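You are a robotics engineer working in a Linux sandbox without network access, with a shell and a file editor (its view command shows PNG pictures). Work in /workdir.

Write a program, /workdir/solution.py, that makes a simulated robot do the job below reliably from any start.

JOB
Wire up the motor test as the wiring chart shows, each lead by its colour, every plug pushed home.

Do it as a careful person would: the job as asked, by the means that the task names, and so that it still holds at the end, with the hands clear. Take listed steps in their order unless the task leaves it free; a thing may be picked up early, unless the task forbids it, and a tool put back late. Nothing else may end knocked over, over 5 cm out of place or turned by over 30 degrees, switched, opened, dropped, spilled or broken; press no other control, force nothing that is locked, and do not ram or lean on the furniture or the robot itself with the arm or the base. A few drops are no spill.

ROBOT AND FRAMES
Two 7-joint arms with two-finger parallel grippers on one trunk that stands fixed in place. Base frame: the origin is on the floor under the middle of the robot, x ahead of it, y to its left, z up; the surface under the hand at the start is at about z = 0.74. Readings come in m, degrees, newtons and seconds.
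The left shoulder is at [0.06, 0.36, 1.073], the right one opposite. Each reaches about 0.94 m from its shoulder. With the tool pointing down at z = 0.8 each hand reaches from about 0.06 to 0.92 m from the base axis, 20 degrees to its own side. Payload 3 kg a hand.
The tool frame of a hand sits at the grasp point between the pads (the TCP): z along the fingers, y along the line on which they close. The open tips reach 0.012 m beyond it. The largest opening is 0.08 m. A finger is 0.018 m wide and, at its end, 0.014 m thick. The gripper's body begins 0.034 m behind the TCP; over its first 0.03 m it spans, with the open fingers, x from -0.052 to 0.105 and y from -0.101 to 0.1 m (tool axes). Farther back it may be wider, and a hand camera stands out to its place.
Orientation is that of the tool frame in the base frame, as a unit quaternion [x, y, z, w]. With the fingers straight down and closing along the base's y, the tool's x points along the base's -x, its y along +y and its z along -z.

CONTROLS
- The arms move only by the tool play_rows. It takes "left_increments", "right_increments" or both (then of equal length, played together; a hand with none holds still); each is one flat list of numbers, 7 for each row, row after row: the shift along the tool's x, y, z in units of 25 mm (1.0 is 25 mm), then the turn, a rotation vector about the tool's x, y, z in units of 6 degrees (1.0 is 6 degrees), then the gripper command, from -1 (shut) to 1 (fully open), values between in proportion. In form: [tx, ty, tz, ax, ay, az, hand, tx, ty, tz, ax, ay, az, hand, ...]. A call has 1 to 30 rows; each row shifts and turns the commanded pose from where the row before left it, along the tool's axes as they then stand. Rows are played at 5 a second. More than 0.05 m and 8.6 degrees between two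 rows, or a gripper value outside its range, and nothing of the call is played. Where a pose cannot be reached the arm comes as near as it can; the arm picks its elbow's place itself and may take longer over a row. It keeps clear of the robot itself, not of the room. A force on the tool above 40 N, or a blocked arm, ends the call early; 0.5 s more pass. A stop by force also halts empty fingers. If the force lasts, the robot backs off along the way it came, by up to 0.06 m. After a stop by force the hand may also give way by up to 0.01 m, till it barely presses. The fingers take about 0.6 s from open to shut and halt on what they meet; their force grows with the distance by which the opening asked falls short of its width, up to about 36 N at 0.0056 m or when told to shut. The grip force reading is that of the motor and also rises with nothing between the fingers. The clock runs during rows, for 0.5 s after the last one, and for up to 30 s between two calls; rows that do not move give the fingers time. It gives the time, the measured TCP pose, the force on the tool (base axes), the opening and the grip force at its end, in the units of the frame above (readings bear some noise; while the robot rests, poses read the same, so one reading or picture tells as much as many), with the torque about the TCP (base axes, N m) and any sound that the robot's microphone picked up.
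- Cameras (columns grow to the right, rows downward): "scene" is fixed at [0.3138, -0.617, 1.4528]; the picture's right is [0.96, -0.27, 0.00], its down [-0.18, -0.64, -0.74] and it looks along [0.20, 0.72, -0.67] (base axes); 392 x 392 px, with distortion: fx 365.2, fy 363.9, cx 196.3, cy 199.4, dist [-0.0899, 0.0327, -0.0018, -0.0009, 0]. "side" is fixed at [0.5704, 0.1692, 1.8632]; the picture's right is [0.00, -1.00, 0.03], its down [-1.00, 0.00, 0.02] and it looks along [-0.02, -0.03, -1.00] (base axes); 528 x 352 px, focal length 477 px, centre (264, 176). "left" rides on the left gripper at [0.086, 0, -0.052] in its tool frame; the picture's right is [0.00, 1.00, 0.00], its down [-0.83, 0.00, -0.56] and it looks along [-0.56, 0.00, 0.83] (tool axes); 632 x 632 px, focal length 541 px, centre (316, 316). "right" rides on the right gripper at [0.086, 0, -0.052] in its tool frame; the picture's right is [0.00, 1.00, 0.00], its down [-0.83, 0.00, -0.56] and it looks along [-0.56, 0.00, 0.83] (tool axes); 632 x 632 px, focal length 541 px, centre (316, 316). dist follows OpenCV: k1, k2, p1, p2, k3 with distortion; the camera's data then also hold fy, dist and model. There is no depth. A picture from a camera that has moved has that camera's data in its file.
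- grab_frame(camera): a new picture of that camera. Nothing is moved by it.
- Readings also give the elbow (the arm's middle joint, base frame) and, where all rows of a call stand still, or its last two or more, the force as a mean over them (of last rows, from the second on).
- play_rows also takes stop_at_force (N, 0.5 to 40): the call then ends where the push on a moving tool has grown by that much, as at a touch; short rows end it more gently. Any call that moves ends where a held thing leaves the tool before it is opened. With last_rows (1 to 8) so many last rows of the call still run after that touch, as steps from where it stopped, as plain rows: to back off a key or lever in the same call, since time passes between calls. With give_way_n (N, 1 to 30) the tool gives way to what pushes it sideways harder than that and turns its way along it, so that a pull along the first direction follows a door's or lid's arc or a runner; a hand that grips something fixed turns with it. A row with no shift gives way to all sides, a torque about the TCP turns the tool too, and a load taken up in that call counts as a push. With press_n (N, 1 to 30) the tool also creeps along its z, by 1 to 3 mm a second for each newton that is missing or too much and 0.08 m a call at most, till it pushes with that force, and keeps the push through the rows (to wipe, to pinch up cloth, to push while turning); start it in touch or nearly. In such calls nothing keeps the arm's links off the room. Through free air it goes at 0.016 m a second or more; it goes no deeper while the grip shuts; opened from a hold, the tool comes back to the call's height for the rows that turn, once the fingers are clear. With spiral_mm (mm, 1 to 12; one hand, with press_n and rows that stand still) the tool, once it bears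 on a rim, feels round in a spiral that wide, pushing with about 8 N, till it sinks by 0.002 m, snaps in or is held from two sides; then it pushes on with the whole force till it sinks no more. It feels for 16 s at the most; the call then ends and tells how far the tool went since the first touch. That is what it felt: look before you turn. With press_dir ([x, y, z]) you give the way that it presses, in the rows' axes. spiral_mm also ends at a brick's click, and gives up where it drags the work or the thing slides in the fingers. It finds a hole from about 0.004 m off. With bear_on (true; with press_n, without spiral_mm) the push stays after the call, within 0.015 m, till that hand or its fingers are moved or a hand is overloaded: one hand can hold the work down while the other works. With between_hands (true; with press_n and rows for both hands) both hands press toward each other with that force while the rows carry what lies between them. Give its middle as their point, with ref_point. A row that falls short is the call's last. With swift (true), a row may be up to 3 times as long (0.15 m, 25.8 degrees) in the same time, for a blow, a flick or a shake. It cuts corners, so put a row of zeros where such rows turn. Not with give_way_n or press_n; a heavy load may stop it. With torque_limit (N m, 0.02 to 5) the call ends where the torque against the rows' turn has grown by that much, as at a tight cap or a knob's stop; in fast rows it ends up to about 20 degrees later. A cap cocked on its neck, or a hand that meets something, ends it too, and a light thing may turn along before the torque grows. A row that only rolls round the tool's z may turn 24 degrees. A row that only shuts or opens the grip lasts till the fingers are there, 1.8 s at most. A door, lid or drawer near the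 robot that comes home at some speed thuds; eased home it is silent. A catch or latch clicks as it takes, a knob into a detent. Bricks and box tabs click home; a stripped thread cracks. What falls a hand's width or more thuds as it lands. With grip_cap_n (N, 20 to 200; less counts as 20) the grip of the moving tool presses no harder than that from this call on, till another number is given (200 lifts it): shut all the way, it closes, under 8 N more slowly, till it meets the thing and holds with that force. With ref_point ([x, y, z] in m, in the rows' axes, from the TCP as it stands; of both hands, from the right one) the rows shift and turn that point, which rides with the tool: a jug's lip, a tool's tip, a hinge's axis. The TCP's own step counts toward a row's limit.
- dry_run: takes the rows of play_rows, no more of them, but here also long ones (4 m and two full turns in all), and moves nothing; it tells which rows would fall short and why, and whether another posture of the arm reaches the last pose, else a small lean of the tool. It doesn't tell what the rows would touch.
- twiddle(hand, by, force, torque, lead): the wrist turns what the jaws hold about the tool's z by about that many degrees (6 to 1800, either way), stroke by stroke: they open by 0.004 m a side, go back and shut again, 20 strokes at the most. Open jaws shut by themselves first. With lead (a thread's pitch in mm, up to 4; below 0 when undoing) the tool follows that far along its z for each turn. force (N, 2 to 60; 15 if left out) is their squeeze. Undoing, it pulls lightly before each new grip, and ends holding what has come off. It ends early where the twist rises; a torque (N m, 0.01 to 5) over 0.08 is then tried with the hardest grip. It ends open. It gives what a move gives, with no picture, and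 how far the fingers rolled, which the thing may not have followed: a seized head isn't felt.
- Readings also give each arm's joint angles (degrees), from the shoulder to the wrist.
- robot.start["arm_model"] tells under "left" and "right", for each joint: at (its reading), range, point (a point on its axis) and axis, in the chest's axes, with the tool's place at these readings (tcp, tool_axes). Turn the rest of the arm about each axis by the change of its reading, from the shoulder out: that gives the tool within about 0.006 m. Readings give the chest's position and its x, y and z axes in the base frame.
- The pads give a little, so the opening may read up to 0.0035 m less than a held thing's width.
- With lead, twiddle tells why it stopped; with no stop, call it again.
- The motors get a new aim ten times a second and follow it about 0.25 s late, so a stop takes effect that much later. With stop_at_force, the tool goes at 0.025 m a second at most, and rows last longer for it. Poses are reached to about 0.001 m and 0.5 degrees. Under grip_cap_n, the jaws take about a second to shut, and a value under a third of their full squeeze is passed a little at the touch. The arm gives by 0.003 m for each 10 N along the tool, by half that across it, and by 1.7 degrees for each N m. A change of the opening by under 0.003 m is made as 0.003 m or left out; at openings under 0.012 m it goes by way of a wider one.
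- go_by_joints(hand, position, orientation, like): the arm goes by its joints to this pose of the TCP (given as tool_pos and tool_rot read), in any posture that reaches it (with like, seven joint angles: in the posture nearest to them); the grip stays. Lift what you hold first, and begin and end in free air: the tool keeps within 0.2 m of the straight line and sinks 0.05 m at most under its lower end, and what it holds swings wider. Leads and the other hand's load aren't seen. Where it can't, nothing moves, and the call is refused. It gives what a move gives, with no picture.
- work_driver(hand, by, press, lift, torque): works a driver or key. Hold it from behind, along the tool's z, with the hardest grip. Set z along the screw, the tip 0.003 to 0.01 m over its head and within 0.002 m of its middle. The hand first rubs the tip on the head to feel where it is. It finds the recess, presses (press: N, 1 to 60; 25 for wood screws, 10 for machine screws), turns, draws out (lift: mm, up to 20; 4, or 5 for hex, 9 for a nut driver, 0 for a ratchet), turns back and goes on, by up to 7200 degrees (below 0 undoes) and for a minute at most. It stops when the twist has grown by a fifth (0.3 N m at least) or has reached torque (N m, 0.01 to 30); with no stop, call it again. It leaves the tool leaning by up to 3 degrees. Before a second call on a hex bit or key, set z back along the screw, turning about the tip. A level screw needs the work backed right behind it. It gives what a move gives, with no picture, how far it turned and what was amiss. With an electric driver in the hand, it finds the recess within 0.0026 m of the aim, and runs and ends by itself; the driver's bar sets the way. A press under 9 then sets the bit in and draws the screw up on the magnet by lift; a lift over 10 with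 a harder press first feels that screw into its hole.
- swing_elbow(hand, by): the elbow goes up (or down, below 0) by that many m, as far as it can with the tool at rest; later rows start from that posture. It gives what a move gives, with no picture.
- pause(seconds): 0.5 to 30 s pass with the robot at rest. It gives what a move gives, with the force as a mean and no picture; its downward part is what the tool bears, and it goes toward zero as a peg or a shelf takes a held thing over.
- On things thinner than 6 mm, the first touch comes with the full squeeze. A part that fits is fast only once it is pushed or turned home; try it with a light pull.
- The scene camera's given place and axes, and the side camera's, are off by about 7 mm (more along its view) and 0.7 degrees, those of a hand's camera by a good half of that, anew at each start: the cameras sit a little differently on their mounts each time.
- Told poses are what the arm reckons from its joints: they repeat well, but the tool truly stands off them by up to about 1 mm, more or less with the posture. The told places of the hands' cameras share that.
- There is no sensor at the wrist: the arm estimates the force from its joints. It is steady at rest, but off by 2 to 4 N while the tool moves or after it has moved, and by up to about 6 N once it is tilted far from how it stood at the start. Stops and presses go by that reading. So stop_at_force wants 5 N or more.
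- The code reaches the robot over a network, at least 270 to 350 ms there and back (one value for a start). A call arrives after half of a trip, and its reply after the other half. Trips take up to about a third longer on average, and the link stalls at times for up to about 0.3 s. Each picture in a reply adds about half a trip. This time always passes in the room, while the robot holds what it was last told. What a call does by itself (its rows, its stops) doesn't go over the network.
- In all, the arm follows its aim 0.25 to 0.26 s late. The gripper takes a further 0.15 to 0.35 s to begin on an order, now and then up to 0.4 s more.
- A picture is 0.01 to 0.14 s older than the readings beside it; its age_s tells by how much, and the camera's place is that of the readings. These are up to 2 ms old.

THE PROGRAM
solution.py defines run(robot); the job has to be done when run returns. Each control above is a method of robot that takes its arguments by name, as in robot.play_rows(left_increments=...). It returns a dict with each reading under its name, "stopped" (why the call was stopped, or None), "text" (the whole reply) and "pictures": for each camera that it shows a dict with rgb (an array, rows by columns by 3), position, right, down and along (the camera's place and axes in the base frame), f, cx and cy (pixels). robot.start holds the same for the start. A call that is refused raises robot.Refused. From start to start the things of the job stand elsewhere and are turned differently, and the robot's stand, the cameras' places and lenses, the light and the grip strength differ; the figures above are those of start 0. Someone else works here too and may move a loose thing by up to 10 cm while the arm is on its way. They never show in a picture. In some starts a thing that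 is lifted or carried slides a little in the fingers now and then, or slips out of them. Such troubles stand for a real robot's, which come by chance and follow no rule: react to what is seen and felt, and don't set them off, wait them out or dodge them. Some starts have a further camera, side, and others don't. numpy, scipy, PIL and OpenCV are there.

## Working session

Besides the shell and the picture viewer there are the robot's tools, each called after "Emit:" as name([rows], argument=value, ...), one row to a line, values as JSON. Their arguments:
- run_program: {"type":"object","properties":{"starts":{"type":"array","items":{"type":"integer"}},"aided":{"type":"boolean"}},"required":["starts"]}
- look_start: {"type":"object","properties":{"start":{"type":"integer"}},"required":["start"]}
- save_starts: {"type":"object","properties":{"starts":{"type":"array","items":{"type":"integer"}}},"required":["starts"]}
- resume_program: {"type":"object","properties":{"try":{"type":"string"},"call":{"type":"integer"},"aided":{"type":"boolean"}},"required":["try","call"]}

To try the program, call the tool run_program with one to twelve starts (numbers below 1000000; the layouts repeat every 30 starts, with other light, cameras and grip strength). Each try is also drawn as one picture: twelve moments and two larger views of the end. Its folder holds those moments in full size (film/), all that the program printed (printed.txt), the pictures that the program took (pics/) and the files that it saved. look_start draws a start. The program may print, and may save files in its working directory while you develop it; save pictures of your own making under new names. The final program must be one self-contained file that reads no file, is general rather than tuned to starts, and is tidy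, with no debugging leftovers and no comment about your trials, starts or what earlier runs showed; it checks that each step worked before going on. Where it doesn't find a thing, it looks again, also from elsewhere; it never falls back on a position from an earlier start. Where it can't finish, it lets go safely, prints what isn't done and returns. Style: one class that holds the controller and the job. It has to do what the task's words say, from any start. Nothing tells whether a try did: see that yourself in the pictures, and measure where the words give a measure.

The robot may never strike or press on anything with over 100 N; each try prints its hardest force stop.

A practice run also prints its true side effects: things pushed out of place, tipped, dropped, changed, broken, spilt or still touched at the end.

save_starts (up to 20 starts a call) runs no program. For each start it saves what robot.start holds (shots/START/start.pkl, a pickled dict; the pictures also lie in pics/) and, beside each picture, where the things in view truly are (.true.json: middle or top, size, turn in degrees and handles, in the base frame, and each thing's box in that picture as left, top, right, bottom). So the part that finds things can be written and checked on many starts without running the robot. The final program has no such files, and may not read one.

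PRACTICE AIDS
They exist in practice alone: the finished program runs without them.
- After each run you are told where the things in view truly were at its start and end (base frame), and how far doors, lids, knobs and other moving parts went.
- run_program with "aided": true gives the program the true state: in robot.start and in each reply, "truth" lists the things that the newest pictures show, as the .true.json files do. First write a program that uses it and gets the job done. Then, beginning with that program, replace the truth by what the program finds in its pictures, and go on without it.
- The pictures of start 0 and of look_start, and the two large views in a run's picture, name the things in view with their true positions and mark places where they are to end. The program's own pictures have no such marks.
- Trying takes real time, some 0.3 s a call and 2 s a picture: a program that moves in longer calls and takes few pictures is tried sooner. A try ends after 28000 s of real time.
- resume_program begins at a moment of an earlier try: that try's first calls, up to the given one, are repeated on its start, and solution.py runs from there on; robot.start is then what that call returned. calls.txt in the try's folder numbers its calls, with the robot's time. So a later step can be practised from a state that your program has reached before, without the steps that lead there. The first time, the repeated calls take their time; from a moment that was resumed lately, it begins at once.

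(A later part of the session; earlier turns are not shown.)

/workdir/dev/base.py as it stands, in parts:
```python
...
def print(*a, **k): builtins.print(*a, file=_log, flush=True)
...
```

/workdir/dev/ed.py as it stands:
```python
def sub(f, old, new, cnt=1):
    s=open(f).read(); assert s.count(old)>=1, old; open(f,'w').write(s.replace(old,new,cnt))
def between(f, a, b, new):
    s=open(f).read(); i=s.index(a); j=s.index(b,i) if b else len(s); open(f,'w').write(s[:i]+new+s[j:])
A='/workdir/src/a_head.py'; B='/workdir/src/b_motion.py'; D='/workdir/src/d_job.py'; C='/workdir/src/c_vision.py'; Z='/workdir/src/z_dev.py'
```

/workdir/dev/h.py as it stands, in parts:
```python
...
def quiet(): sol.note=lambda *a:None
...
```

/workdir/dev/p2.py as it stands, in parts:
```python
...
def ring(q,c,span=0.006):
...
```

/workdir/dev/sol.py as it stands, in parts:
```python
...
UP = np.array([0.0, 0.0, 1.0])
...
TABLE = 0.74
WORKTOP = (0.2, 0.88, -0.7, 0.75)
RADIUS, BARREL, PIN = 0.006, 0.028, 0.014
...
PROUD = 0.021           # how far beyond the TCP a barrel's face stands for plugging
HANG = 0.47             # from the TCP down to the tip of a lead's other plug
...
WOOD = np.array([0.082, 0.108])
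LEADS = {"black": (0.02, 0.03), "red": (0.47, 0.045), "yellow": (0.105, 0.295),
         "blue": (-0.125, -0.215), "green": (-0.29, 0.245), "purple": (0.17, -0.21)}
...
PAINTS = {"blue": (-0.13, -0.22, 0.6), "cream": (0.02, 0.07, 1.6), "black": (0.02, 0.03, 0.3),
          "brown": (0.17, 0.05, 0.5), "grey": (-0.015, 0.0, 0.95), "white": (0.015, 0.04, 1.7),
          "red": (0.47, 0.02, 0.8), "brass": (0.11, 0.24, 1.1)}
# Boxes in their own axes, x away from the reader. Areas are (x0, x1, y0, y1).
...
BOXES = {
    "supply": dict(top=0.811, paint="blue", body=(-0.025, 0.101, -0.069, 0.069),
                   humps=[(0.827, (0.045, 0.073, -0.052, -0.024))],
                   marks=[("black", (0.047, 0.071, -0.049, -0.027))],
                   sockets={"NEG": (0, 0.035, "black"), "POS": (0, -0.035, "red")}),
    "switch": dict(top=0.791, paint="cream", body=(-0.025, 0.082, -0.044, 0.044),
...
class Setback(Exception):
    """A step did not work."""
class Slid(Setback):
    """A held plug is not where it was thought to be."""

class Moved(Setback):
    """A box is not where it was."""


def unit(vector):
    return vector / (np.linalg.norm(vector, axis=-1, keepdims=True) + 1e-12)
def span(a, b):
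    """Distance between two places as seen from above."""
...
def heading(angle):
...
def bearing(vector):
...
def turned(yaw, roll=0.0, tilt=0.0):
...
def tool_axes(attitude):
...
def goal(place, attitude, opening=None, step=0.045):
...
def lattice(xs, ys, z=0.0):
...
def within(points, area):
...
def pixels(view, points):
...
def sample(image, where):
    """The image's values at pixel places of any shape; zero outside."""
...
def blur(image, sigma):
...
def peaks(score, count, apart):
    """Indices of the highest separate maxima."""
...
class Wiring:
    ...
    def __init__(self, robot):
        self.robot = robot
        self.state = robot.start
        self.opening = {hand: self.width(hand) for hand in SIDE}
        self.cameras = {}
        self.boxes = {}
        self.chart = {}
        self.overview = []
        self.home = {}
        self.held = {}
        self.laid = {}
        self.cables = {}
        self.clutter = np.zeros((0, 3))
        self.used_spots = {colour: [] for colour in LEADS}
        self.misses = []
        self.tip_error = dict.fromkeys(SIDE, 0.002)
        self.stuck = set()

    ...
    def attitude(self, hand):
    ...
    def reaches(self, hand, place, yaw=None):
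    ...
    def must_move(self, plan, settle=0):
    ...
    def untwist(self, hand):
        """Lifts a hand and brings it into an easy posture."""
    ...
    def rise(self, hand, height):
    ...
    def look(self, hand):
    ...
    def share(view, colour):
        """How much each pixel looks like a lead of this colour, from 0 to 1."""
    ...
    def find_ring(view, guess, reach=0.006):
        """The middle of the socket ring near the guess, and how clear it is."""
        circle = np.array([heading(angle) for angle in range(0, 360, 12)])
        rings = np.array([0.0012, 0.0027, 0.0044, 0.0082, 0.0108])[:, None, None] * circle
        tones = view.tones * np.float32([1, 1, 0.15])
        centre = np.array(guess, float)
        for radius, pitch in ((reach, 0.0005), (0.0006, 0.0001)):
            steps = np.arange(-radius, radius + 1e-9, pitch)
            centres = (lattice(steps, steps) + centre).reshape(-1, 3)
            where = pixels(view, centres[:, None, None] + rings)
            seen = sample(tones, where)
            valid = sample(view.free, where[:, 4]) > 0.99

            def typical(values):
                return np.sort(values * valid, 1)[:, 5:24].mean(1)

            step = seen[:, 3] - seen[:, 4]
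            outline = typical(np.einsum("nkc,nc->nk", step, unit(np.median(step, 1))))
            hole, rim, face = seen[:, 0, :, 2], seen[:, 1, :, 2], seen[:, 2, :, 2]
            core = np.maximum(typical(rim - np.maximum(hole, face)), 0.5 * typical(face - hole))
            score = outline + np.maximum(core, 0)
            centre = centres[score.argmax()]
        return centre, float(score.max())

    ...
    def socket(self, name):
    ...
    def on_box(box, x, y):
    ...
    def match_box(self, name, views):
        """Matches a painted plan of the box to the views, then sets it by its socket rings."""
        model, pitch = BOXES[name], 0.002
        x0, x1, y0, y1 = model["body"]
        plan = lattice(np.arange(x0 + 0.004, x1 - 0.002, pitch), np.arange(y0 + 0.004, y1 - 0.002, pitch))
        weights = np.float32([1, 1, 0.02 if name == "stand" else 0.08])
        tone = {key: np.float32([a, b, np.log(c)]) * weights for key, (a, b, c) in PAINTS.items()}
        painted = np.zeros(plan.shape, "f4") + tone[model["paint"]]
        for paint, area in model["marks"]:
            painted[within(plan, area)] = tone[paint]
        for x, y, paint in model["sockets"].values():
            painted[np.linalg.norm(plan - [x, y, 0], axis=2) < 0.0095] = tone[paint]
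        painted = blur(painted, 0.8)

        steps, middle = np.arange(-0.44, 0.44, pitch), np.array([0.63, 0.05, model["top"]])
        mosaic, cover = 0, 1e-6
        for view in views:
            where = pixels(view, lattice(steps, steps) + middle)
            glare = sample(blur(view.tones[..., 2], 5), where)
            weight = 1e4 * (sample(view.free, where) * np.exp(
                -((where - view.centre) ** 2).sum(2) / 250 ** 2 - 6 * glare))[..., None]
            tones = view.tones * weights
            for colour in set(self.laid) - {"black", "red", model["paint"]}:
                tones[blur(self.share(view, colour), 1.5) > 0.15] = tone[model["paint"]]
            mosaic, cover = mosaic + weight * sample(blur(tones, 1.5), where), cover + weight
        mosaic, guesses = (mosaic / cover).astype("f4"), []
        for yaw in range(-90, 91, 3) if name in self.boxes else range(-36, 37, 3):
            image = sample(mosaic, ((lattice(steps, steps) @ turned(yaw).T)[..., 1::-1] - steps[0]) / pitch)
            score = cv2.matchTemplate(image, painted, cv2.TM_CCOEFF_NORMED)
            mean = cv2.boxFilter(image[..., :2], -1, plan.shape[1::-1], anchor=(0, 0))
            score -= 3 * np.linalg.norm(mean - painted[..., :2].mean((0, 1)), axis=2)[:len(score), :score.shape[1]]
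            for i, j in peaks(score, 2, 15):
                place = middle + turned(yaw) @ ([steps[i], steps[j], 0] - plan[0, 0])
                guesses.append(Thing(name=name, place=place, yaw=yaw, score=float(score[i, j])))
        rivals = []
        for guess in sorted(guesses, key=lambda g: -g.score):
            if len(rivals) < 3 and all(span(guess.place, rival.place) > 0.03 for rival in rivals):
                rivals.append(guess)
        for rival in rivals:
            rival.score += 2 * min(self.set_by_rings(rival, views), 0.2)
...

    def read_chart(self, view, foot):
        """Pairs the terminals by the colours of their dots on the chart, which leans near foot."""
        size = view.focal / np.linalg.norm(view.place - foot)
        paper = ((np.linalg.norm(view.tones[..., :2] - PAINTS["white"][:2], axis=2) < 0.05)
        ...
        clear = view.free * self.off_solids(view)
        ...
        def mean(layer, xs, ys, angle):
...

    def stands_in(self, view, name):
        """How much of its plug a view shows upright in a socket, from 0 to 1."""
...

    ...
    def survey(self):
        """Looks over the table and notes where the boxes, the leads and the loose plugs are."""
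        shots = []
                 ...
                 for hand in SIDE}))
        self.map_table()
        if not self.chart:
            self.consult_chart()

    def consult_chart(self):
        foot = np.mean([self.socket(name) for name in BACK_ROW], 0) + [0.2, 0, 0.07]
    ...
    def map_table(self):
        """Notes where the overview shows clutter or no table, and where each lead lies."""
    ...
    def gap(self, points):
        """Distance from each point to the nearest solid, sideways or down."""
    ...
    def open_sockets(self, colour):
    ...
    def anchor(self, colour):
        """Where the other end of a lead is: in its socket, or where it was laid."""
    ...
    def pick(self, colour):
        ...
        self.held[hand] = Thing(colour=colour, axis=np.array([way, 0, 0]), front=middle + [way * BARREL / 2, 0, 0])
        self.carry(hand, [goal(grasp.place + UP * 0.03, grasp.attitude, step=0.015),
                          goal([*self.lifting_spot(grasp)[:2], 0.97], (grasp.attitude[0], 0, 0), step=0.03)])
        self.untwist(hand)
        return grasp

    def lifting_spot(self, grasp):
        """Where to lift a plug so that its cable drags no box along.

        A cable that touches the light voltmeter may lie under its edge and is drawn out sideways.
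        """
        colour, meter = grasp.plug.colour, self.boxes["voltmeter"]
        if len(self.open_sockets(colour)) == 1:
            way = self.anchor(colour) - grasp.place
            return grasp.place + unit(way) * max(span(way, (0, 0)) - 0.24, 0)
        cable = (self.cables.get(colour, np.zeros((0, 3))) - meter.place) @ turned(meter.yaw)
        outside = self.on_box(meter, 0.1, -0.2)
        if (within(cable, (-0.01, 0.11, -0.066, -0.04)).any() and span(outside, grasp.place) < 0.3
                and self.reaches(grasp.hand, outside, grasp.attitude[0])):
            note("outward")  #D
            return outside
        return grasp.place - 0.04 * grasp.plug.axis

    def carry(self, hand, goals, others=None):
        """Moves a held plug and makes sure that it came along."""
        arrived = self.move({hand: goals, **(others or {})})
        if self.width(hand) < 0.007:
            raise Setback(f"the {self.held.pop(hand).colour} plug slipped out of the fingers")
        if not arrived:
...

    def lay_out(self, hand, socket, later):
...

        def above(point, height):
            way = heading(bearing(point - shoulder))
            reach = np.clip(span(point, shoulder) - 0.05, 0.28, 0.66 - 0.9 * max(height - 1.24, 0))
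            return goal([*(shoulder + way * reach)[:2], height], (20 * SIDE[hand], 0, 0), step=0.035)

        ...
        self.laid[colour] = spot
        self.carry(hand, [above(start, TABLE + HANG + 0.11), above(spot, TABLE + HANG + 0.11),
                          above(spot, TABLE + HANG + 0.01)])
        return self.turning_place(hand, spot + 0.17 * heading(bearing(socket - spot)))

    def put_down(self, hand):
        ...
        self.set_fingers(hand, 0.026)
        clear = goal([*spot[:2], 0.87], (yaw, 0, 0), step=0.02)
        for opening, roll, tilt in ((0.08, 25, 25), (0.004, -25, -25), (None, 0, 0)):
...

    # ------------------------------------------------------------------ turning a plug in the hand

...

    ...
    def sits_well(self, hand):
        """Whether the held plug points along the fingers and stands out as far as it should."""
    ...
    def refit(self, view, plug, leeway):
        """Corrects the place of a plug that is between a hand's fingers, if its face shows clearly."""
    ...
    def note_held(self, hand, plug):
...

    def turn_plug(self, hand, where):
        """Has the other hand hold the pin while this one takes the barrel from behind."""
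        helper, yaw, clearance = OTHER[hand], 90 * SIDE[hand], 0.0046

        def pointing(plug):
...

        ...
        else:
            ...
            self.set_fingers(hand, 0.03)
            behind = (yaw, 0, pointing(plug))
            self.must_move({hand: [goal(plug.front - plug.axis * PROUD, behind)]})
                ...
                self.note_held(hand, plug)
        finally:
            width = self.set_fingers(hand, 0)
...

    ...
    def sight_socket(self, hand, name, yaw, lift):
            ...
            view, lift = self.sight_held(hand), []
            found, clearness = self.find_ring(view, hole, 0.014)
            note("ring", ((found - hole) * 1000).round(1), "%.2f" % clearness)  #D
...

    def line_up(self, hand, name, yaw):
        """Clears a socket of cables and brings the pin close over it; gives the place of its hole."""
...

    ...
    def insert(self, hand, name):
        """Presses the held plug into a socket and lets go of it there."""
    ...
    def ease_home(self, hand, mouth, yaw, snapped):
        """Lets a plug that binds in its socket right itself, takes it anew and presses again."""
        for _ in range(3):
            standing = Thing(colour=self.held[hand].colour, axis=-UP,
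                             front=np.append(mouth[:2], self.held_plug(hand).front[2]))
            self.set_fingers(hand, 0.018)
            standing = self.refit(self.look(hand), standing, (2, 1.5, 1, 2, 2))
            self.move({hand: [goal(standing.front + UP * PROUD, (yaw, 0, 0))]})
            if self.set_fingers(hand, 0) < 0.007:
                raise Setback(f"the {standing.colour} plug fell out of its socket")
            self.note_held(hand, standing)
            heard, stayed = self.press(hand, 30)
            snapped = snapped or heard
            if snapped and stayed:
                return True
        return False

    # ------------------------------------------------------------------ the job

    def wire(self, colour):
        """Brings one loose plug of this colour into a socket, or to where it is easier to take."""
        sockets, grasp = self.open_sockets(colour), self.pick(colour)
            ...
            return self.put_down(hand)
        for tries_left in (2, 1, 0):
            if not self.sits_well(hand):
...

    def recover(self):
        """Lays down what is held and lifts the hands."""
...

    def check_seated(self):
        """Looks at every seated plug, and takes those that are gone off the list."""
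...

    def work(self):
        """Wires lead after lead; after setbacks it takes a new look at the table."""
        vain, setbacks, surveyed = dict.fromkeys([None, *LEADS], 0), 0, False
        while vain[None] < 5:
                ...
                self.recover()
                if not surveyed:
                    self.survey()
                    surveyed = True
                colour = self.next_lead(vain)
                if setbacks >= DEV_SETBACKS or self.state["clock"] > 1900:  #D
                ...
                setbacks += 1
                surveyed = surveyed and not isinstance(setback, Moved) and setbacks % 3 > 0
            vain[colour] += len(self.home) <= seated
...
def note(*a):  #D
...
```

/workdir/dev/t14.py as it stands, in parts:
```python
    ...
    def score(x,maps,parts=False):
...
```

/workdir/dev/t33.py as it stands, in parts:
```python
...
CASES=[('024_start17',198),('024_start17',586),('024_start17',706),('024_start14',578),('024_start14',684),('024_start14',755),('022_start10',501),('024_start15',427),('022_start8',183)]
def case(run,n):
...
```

View /workdir/v/a.png

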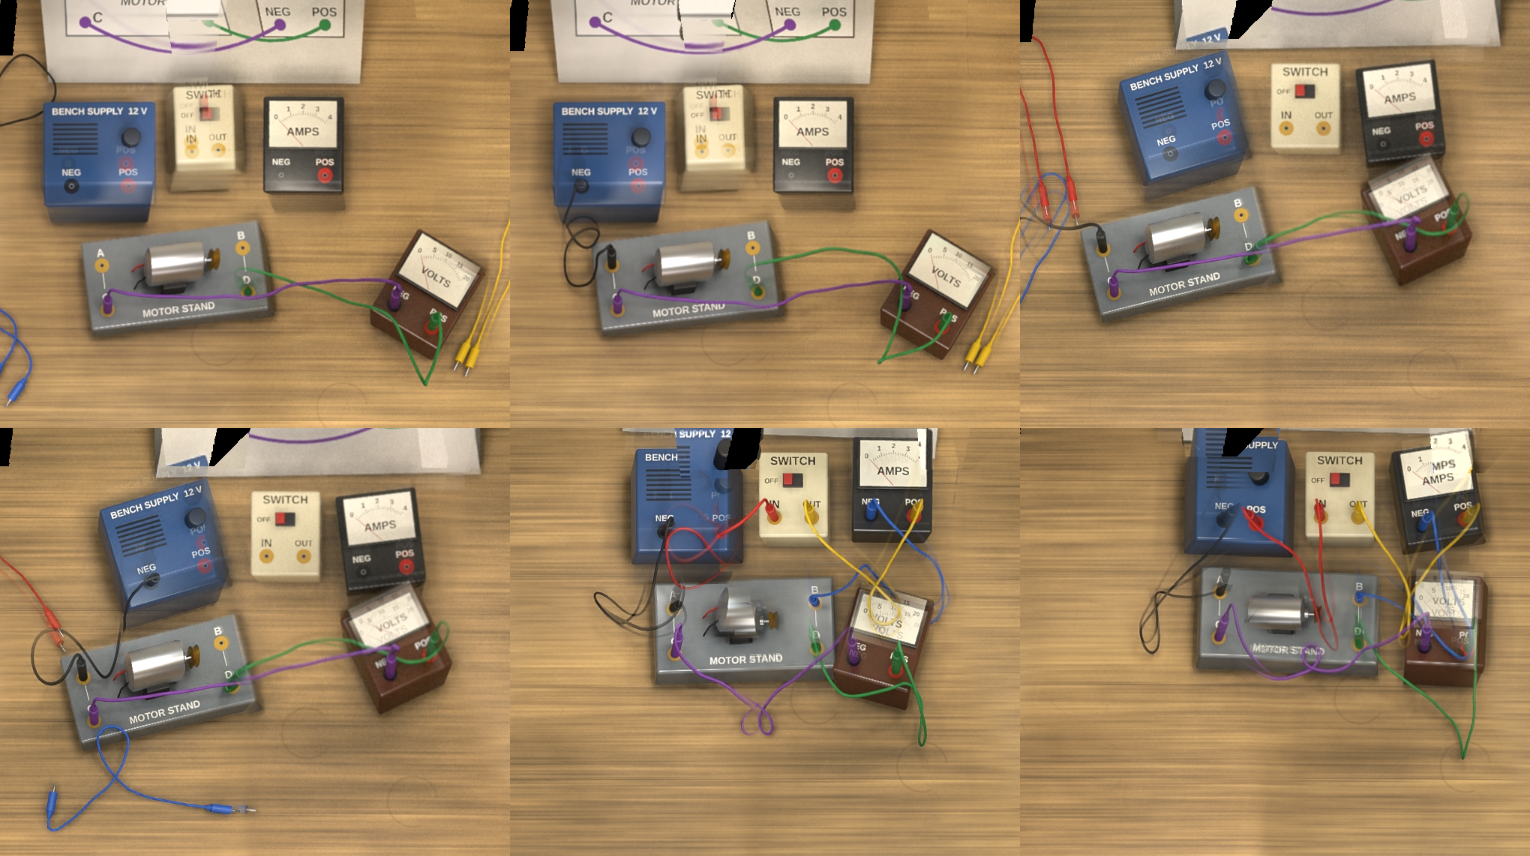

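```bash
cd /workdir; cat > dev/e33.py <<'E'
from ed import *
# ---- boxes
sub(A,'''"red": (0.47, 0.02, 0.8), "brass": (0.11, 0.24, 1.1)}''','''"red": (0.47, 0.02, 0.8), "brass": (0.11, 0.24, 1.1), "wood": (*WOOD, 0.9)}''')
sub(A,'''class Moved(Setback):
    """A box is not where it was."""


''','')
between(C,"        plan = lattice(np.arange(x0 + 0.004, x1 - 0.002, pitch)","        for paint, area in model[\"marks\"]:",'''        rim = 0.02 if name == "stand" else -0.004
        plan = lattice(np.arange(x0 - rim, x1 + rim + pitch, pitch), np.arange(y0 - rim, y1 + rim + pitch, pitch))
        weights = np.float32([1, 1, 0.02 if name == "stand" else 0.08])
        tone = {key: np.float32([a, b, np.log(c)]) * weights for key, (a, b, c) in PAINTS.items()}
        painted = np.where(within(plan, (x0 - 0.004, x1, y0, y1))[..., None], tone[model["paint"]], tone["wood"])
''')
sub(C,'''                tones[blur(self.share(view, colour), 1.5) > 0.15] = tone[model["paint"]]
''','''                dyed = (blur(self.share(view, colour), 1.5) > 0.15).astype("u1")
                tones[cv2.morphologyEx(dyed, cv2.MORPH_TOPHAT, np.ones((23, 23))) > 0] = tone[model["paint"]]
''')
between(C,"        for yaw in range(-90, 91, 3) if name","            image = sample(mosaic","""        known = self.boxes.get(name)
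        for yaw in np.arange(-60, 61, 3) + known.yaw if known else range(-36, 37, 3):
""")
between(C,"            for i, j in peaks(score, 2, 15):","    def read_chart(",'''            for i, j in peaks(score, 3, 15):
                place = middle + turned(yaw) @ ([steps[i], steps[j], 0] - plan[0, 0])
                if within(place, WORKTOP) and not (known and span(place, known.place) > 0.2):
                    guesses.append(Thing(name=name, place=place, yaw=yaw, score=float(score[i, j])))
        rivals = []
        for guess in sorted(guesses, key=lambda g: -g.score):
            if len(rivals) < 3 and all(span(guess.place, rival.place) > 0.03 for rival in rivals):
                rivals.append(guess)
        for rival in rivals:
            self.set_by_rings(rival, views)
            rival.score += 0.4 * np.mean(self.signs(rival, views))
        note("box", name, [(r.place[:2].round(3), round(r.yaw), round(r.score, 2)) for r in rivals])  #D
        return [rival for rival in rivals if rival.score > 0.5]

    def signs(self, box, views):
        """How clearly the views show the plug, or else the ring, of each socket of a box, from 0 to 1."""
        signs = []
        for label, (x, y, _) in BOXES[box.name]["sockets"].items():
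            place, colour = self.on_box(box, x, y), self.home.get(f"{box.name} {label}")
            signs.append(max(self.stands_at(view, place, colour) / 0.9 if colour else self.find_ring(view, place)[1] / 0.2
                             for view in views))
        return np.minimum(signs, 1)

    def find_boxes(self, views):
        """Takes the best set of matches in which no two boxes share a place."""
        def matches(name):
            if name not in self.boxes:
                return self.match_box(name, views)
            known, signs = self.boxes[name], self.signs(self.boxes[name], views)
            known.score = 0.3 + 0.4 * signs.mean()
            return [known] if signs.min() > 0.5 else self.match_box(name, views) + [known]

        sets = [boxes for boxes in product(*map(matches, BOXES))
                if all(span(self.on_box(a, 0.03, 0), self.on_box(b, 0.03, 0)) > 0.08
                       for a, b in combinations(boxes, 2))]
        if sets:
            self.boxes = {box.name: box for box in max(sets, key=lambda boxes: sum(b.score for b in boxes))}
        return bool(sets)

    def set_by_rings(self, box, views):
        """Shifts and turns a box onto the rings of its empty sockets."""
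        planned, found = [], []
        for label, (x, y, _) in BOXES[box.name]["sockets"].items():
            if f"{box.name} {label}" not in self.home:
                centre, clearness = max((self.find_ring(view, self.on_box(box, x, y), 0.008) for view in views),
                                        key=lambda ring: ring[1])
                if clearness > 0.07:
                    planned.append([x, y, 0])
                    found.append(centre)
        if len(found) > 1:
            a, b = np.array(planned) - np.mean(planned, 0), np.array(found) - np.mean(found, 0)
            box.yaw = bearing([(a * b).sum(), np.cross(a, b)[:, 2].sum()])
        if found:
            box.place = np.mean(found, 0) - turned(box.yaw) @ np.mean(planned, 0)

''')
between(C,"    def stands_in(",None,'''    def stands_at(self, view, place, colour):
        """How much of an upright plug a view shows at this place, from 0 to 1."""
        steps = np.arange(-0.006, 0.0061, 0.002)
        feet = lattice(steps, steps).reshape(-1, 1, 3) + place
        where = pixels(view, feet + np.linspace(0.003, 0.036, 12)[:, None] * UP)
        return float(sample(blur(self.share(view, colour) * view.free, 2), where).mean(1).max())

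''')
sub(C,'''        centre = np.array(guess, float)
''','''        centre = np.array(guess, float)
        if sample(view.free, pixels(view, centre)) < 0.99:
            return centre, 0.0
''')
between(D,"    def check_seated(self):","    def work(self):",'''    def missing(self, views):
        return [name for name, colour in self.home.items()
                if all(self.stands_at(view, self.socket(name), colour) < 0.45 for view in views)]

    def check_seated(self):
        """Looks at every seated plug, and takes those that are gone off the list."""
        self.survey()
        note("seated", {name: round(max(self.stands_at(view, self.socket(name), c) for view in self.overview), 2) for name, c in self.home.items()})  #D
        gone = self.missing(self.overview)
        for name in gone:
            del self.home[name]
            self.stuck.discard(name)
        return not gone

''')
between(D,"    def missing(self, views):","    def check_seated(","")
sub(D,"        gone = self.missing(self.overview)\n","""        gone = [name for name, colour in self.home.items()
                if all(self.stands_at(view, self.socket(name), colour) < 0.45 for view in self.overview)]
""")
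# ---- survey flag
sub(B,"        self.overview = []\n","        self.overview = []\n        self.surveyed = False\n        self.doubted = set()\n")
sub(D,'''        self.map_table()
        if not self.chart:
            self.consult_chart()
''','''        self.map_table()
        if not self.chart:
            self.consult_chart()
        self.surveyed = True
''')
sub(D,"vain, setbacks, surveyed = dict.fromkeys([None, *LEADS], 0), 0, False","vain, setbacks = dict.fromkeys([None, *LEADS], 0), 0")
sub(D,'''                if not surveyed:
                    self.survey()
                    surveyed = True
''','''                if not self.surveyed:
                    self.survey()
''')
sub(D,"surveyed = surveyed and not isinstance(setback, Moved) and setbacks % 3 > 0","self.surveyed = self.surveyed and setbacks % 3 > 0")
# ---- socket
between(D,"            found, clearness = self.find_ring(view, hole, 0.014)","    def line_up(",'''            found, clearness = self.find_ring(view, hole, 0.016)
            note("ring", ((found - hole) * 1000).round(1), "%.2f" % clearness)  #D
            if not self.sits_well(hand):
                raise Slid(f"the {self.held[hand].colour} plug slid in the fingers")
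            if clearness > (0.08 if name in self.doubted and span(found, hole) < 0.006 else 0.14):
                self.boxes[name.split()[0]].place += found - hole
                self.surveyed = self.surveyed and span(found, hole) < 0.008
                return found, view
        self.doubted.add(name)
        self.surveyed = False
        raise Setback(f"the socket {name} was not where it had been")

''')
# ---- lift
between(D,"        self.carry(hand, [goal(grasp.place + UP * 0.03, grasp.attitude, step=0.015),","        self.untwist(hand)\n        return grasp",'''        self.carry(hand, [goal(grasp.place + UP * 0.05, grasp.attitude, step=0.015),
                          goal([*self.lifting_spot(grasp)[:2], 0.97], (grasp.attitude[0], 0, 0), step=0.02)])
''')
between(D,"    def lifting_spot(self, grasp):","    def carry(",'''    def lifting_spot(self, grasp):
        """Where to lift a plug so that its cable stays slack and drags no box along.

        A cable that touches a box may lie under its edge, and is drawn straight up from there.
        """
        colour = grasp.plug.colour
        if len(self.open_sockets(colour)) == 1:
            way = self.anchor(colour) - grasp.place
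            return grasp.place + unit(way) * max(span(way, (0, 0)) - 0.24, 0)
        cable = self.cables.get(colour, np.zeros((0, 3)))
        cable = cable[within((cable - grasp.place) @ turned(bearing(grasp.plug.axis)), (-0.27, 0, -0.13, 0.13))]
        touching = cable[self.gap(cable * [1, 1, 0]) < 0.014]
        if len(touching) < 4:
            return grasp.place
        self.surveyed = False
        snag = touching.mean(0)
        snag += 0.04 * heading(bearing(snag - min((self.on_box(box, 0.035, 0) for box in self.boxes.values()),
                                                  key=lambda middle: span(middle, snag))))
        note("outward", len(touching), touching.mean(0), snag, self.reaches(grasp.hand, snag, grasp.attitude[0]))  #D
        return snag if self.reaches(grasp.hand, snag, grasp.attitude[0]) else grasp.place

''')
sub(D,"reach = np.clip(span(point, shoulder) - 0.05, 0.28,","reach = np.clip(span(point, shoulder) - inset, 0.28,")
sub(D,"def above(point, height):","def above(point, height, inset=0.05):")
sub(D,'''        self.carry(hand, [above(start, TABLE + HANG + 0.11), above(spot, TABLE + HANG + 0.11),
                          above(spot, TABLE + HANG + 0.01)])''','''        self.carry(hand, [above(start, TABLE + HANG, 0), above(start, TABLE + HANG + 0.11),
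                          above(spot, TABLE + HANG + 0.11), above(spot, TABLE + HANG + 0.01)])''')
# ---- put down
between(D,"        clear = goal([*spot[:2], 0.87]","    # ------------------------------------------------------------------ turning",'''        self.rise(hand, 0.87)

''')
sub(D,'''    def turn_plug(self, hand, where):
        """Has the other hand hold the pin while this one takes the barrel from behind."""
''','''    def turn_plug(self, hand, where, across=False):
        """Has the other hand hold the pin while this one takes the barrel from behind, or across."""
''')
between(D,"            behind = (yaw, 0, pointing(plug))","        finally:",'''            attitude = (yaw, 0, pointing(plug) - 90 * across)
            grip = np.array([BARREL / 2, 0, 0.008] if across else [0, 0, PROUD])
            self.must_move({hand: [goal(plug.front - tool_axes(attitude) @ grip, attitude)]})
            plug = self.refit(self.look(hand), plug, (2, 1.5, 1.5, 0.2, 2))
            self.note_held(hand, plug)
            if np.abs(self.held[hand].front - grip).max() > 0.0015:
                self.must_move({hand: [goal(plug.front - tool_axes(attitude) @ grip, attitude)]})
                self.note_held(hand, plug)
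''')
between(D,"        for tries_left in (2, 1, 0):","    def recover(",'''        for _ in range(3):
            if not self.sits_well(hand):
                self.turn_plug(hand, where)
            try:
                return self.insert(hand, name)
            except Setback as setback:
                note("SLID", setback)  #D
                trouble = setback
            if hand not in self.held:
                raise trouble
            self.untwist(hand)
            if not isinstance(trouble, Slid):
                break
        # Let go upright, a plug may stay hanging on a pad by its cable.
        self.surveyed = False
        self.turn_plug(hand, where, across=True)
        raise trouble

''')
E
cd dev; python3 e33.py; cd ..; python3 build.py lib; cd dev; cat > t34.py <<'E'
from t33 import *
import time
for c in CASES:
    w,V=case(*c); out=[]
    old={k:(b.place.copy(),b.yaw) for k,b in w.boxes.items()}
    sol.note=lambda *a: out.append(a[1:]); t=time.time(); ok=w.find_boxes(V); quiet()
    print(c,ok,'%.1fs'%(time.time()-t),'min stands %.2f'%min(max(w.stands_at(v,w.socket(n),col) for v in V) for n,col in w.home.items()))
    for o in out: print('    ',o[0],' '.join('%s%d:%.2f'%(p,y,s) for p,y,s in o[1]),'->',w.boxes[o[0]].place[:2].round(3))
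E
python3 t34.py
```

```text
1587 lines
('024_start17', 198) True 5.5s min stands 0.87
     ammeter [ 0.635 -0.056]0:1.18 [ 0.642 -0.023]-27:0.43 [0.704 0.108]21:0.56 -> [ 0.635 -0.056]
     voltmeter [ 0.44  -0.197]-30:1.19 [ 0.461 -0.172]-57:0.63 [ 0.634 -0.057]0:0.47 -> [ 0.44  -0.197]
     stand [0.5   0.116]7:1.11 [0.487 0.155]7:0.54 [0.503 0.086]7:0.48 -> [0.5   0.116]
('024_start17', 586) True 5.4s min stands 0.93
     ammeter [ 0.635 -0.056]0:1.19 [ 0.642 -0.023]-27:0.43 [0.704 0.108]21:0.55 -> [ 0.635 -0.056]
     voltmeter [ 0.44  -0.197]-30:1.18 [ 0.461 -0.172]-57:0.62 [ 0.634 -0.057]0:0.48 -> [ 0.44  -0.197]
     stand [0.5   0.116]7:1.12 [0.487 0.155]7:0.63 [0.503 0.086]7:0.49 -> [0.5   0.116]
('024_start17', 706) True 5.5s min stands 0.86
     ammeter [ 0.635 -0.056]0:1.18 [ 0.642 -0.023]-27:0.43 [0.706 0.107]15:0.55 -> [ 0.635 -0.056]
     voltmeter [ 0.442 -0.196]-33:1.14 [ 0.464 -0.171]-60:0.60 [ 0.634 -0.057]0:0.48 -> [ 0.442 -0.196]
     stand [0.5   0.116]7:1.12 [0.487 0.155]7:0.63 [0.503 0.086]7:0.48 -> [0.5   0.116]
('024_start14', 578) True 7.6s min stands 0.91
     supply [0.668 0.123]17:0.85 [0.618 0.118]9:-0.07 [0.653 0.153]-33:-0.13 -> [0.668 0.123]
     ammeter [ 0.679 -0.161]6:1.22 [ 0.68  -0.127]-20:0.48 [ 0.549 -0.195]24:0.68 -> [ 0.679 -0.161]
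     voltmeter [ 0.543 -0.193]23:1.16 [ 0.532 -0.163]-4:0.80 [ 0.559 -0.219]53:0.56 -> [ 0.543 -0.193]
     stand [0.535 0.141]13:1.08 [0.521 0.178]13:0.62 [0.538 0.106]13:0.51 -> [0.535 0.141]
('024_start14', 684) True 5.4s min stands 0.59
     ammeter [ 0.68  -0.161]7:1.21 [ 0.68  -0.127]-20:0.48 [ 0.549 -0.194]24:0.68 -> [ 0.68  -0.161]
     voltmeter [ 0.543 -0.193]23:1.17 [ 0.532 -0.163]-4:0.82 [ 0.56  -0.221]56:0.53 -> [ 0.543 -0.193]
     stand [0.535 0.141]13:1.08 [0.521 0.178]13:0.61 [0.538 0.106]13:0.56 -> [0.535 0.141]
('024_start14', 755) True 5.8s min stands 0.56
     ammeter [ 0.679 -0.161]7:1.21 [ 0.68  -0.128]-17:0.48 [ 0.543 -0.197]23:0.70 -> [ 0.679 -0.161]
     voltmeter [ 0.543 -0.193]23:1.18 [ 0.532 -0.163]-4:0.84 [ 0.538 -0.132]-31:0.58 -> [ 0.543 -0.193]
     stand [0.535 0.141]13:1.08 [0.521 0.178]13:0.60 [0.538 0.106]13:0.58 -> [0.535 0.141]
('022_start10', 501) True 1.9s min stands 0.94
     voltmeter [ 0.54  -0.136]-15:1.14 [ 0.55  -0.103]-42:0.60 [ 0.534 -0.167]15:0.53 -> [ 0.54  -0.136]
('024_start15', 427) True 0.3s min stands 0.91
('022_start8', 183) True 0.4s min stands 0.91
```

```bash
cd /workdir; ls; wc -l src/*.py; cat build.py; ls runs | tail -20; ls dev
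```

```text
build.py
dev
pics
runs
shots
sol_018_dev.py
solution.py
src
src_017
src_018
src_022
start0
v
  166 src/a_head.py
  190 src/b_motion.py
  484 src/c_vision.py
  697 src/d_job.py
   45 src/z_dev.py
 1582 total
import sys,glob,re
mode=sys.argv[1] if len(sys.argv)>1 else 'dev'
src=''.join(open(f).read() for f in sorted(glob.glob('/workdir/src/*.py')))
if mode=='final':
    src=''.join(l for l in src.splitlines(True) if not l.rstrip().endswith('#D')).rstrip()+'\n\n\ndef run(robot):\n    Wiring(robot).work()\n'
else:
    rep='%r, %d'%('/workdir/runs/'+sys.argv[2],int(sys.argv[3])) if len(sys.argv)>3 else 'None'
    src+='\ndef run(robot):\n    try: Wiring(Tape(robot, %s)).%s()\n    except Exception:\n        import traceback; note(traceback.format_exc()); raise\n'%(rep,'survey' if mode=='survey' else 'work')
open('/workdir/dev/sol.py','w').write(src)
if mode!='lib': open('/workdir/solution.py','w').write(src)
compile(src,'s','exec'); print(len(src.splitlines()),'lines')
019_start3
020_start3
021_start3
022_start10
022_start11
022_start2
022_start4
022_start5
022_start6
022_start8
022_start9
023_start8
024_start12
024_start13
024_start14
024_start15
024_start16
024_start17
024_start3
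024_start8
an.sh
ba.py
base.py
boxes.pkl
c1.py
c2.py
e1.py
e2.py
e3.py
e30.py
e31.py
e32.py
e33.py
e4.py
e40.py
e41.py
e42.py
e5.py
e6.py
e7.py
e8.py
ed.py
h.py
held.pkl
hv.py
k1.py
k2.py
k3.py
kin.py
lg.sh
lying.pkl
mkheld.py
mock.py
mont.py
mv.py
p1.py
p2.py
pk.py
sol.py
t1.py
t10.py
t11.py
t12.py
t12.txt
t13.py
t13.txt
t14.py
t14.txt
t15.py
t16.py
t16.txt
t17.py
t18.py
t19.py
t2.py
t20.py
t21.py
t22.py
t23.py
t3.py
t31.py
t32.py
t33.py
t34.py
t4.py
t5.py
t6.py
t7.py
t8.py
u.py
```

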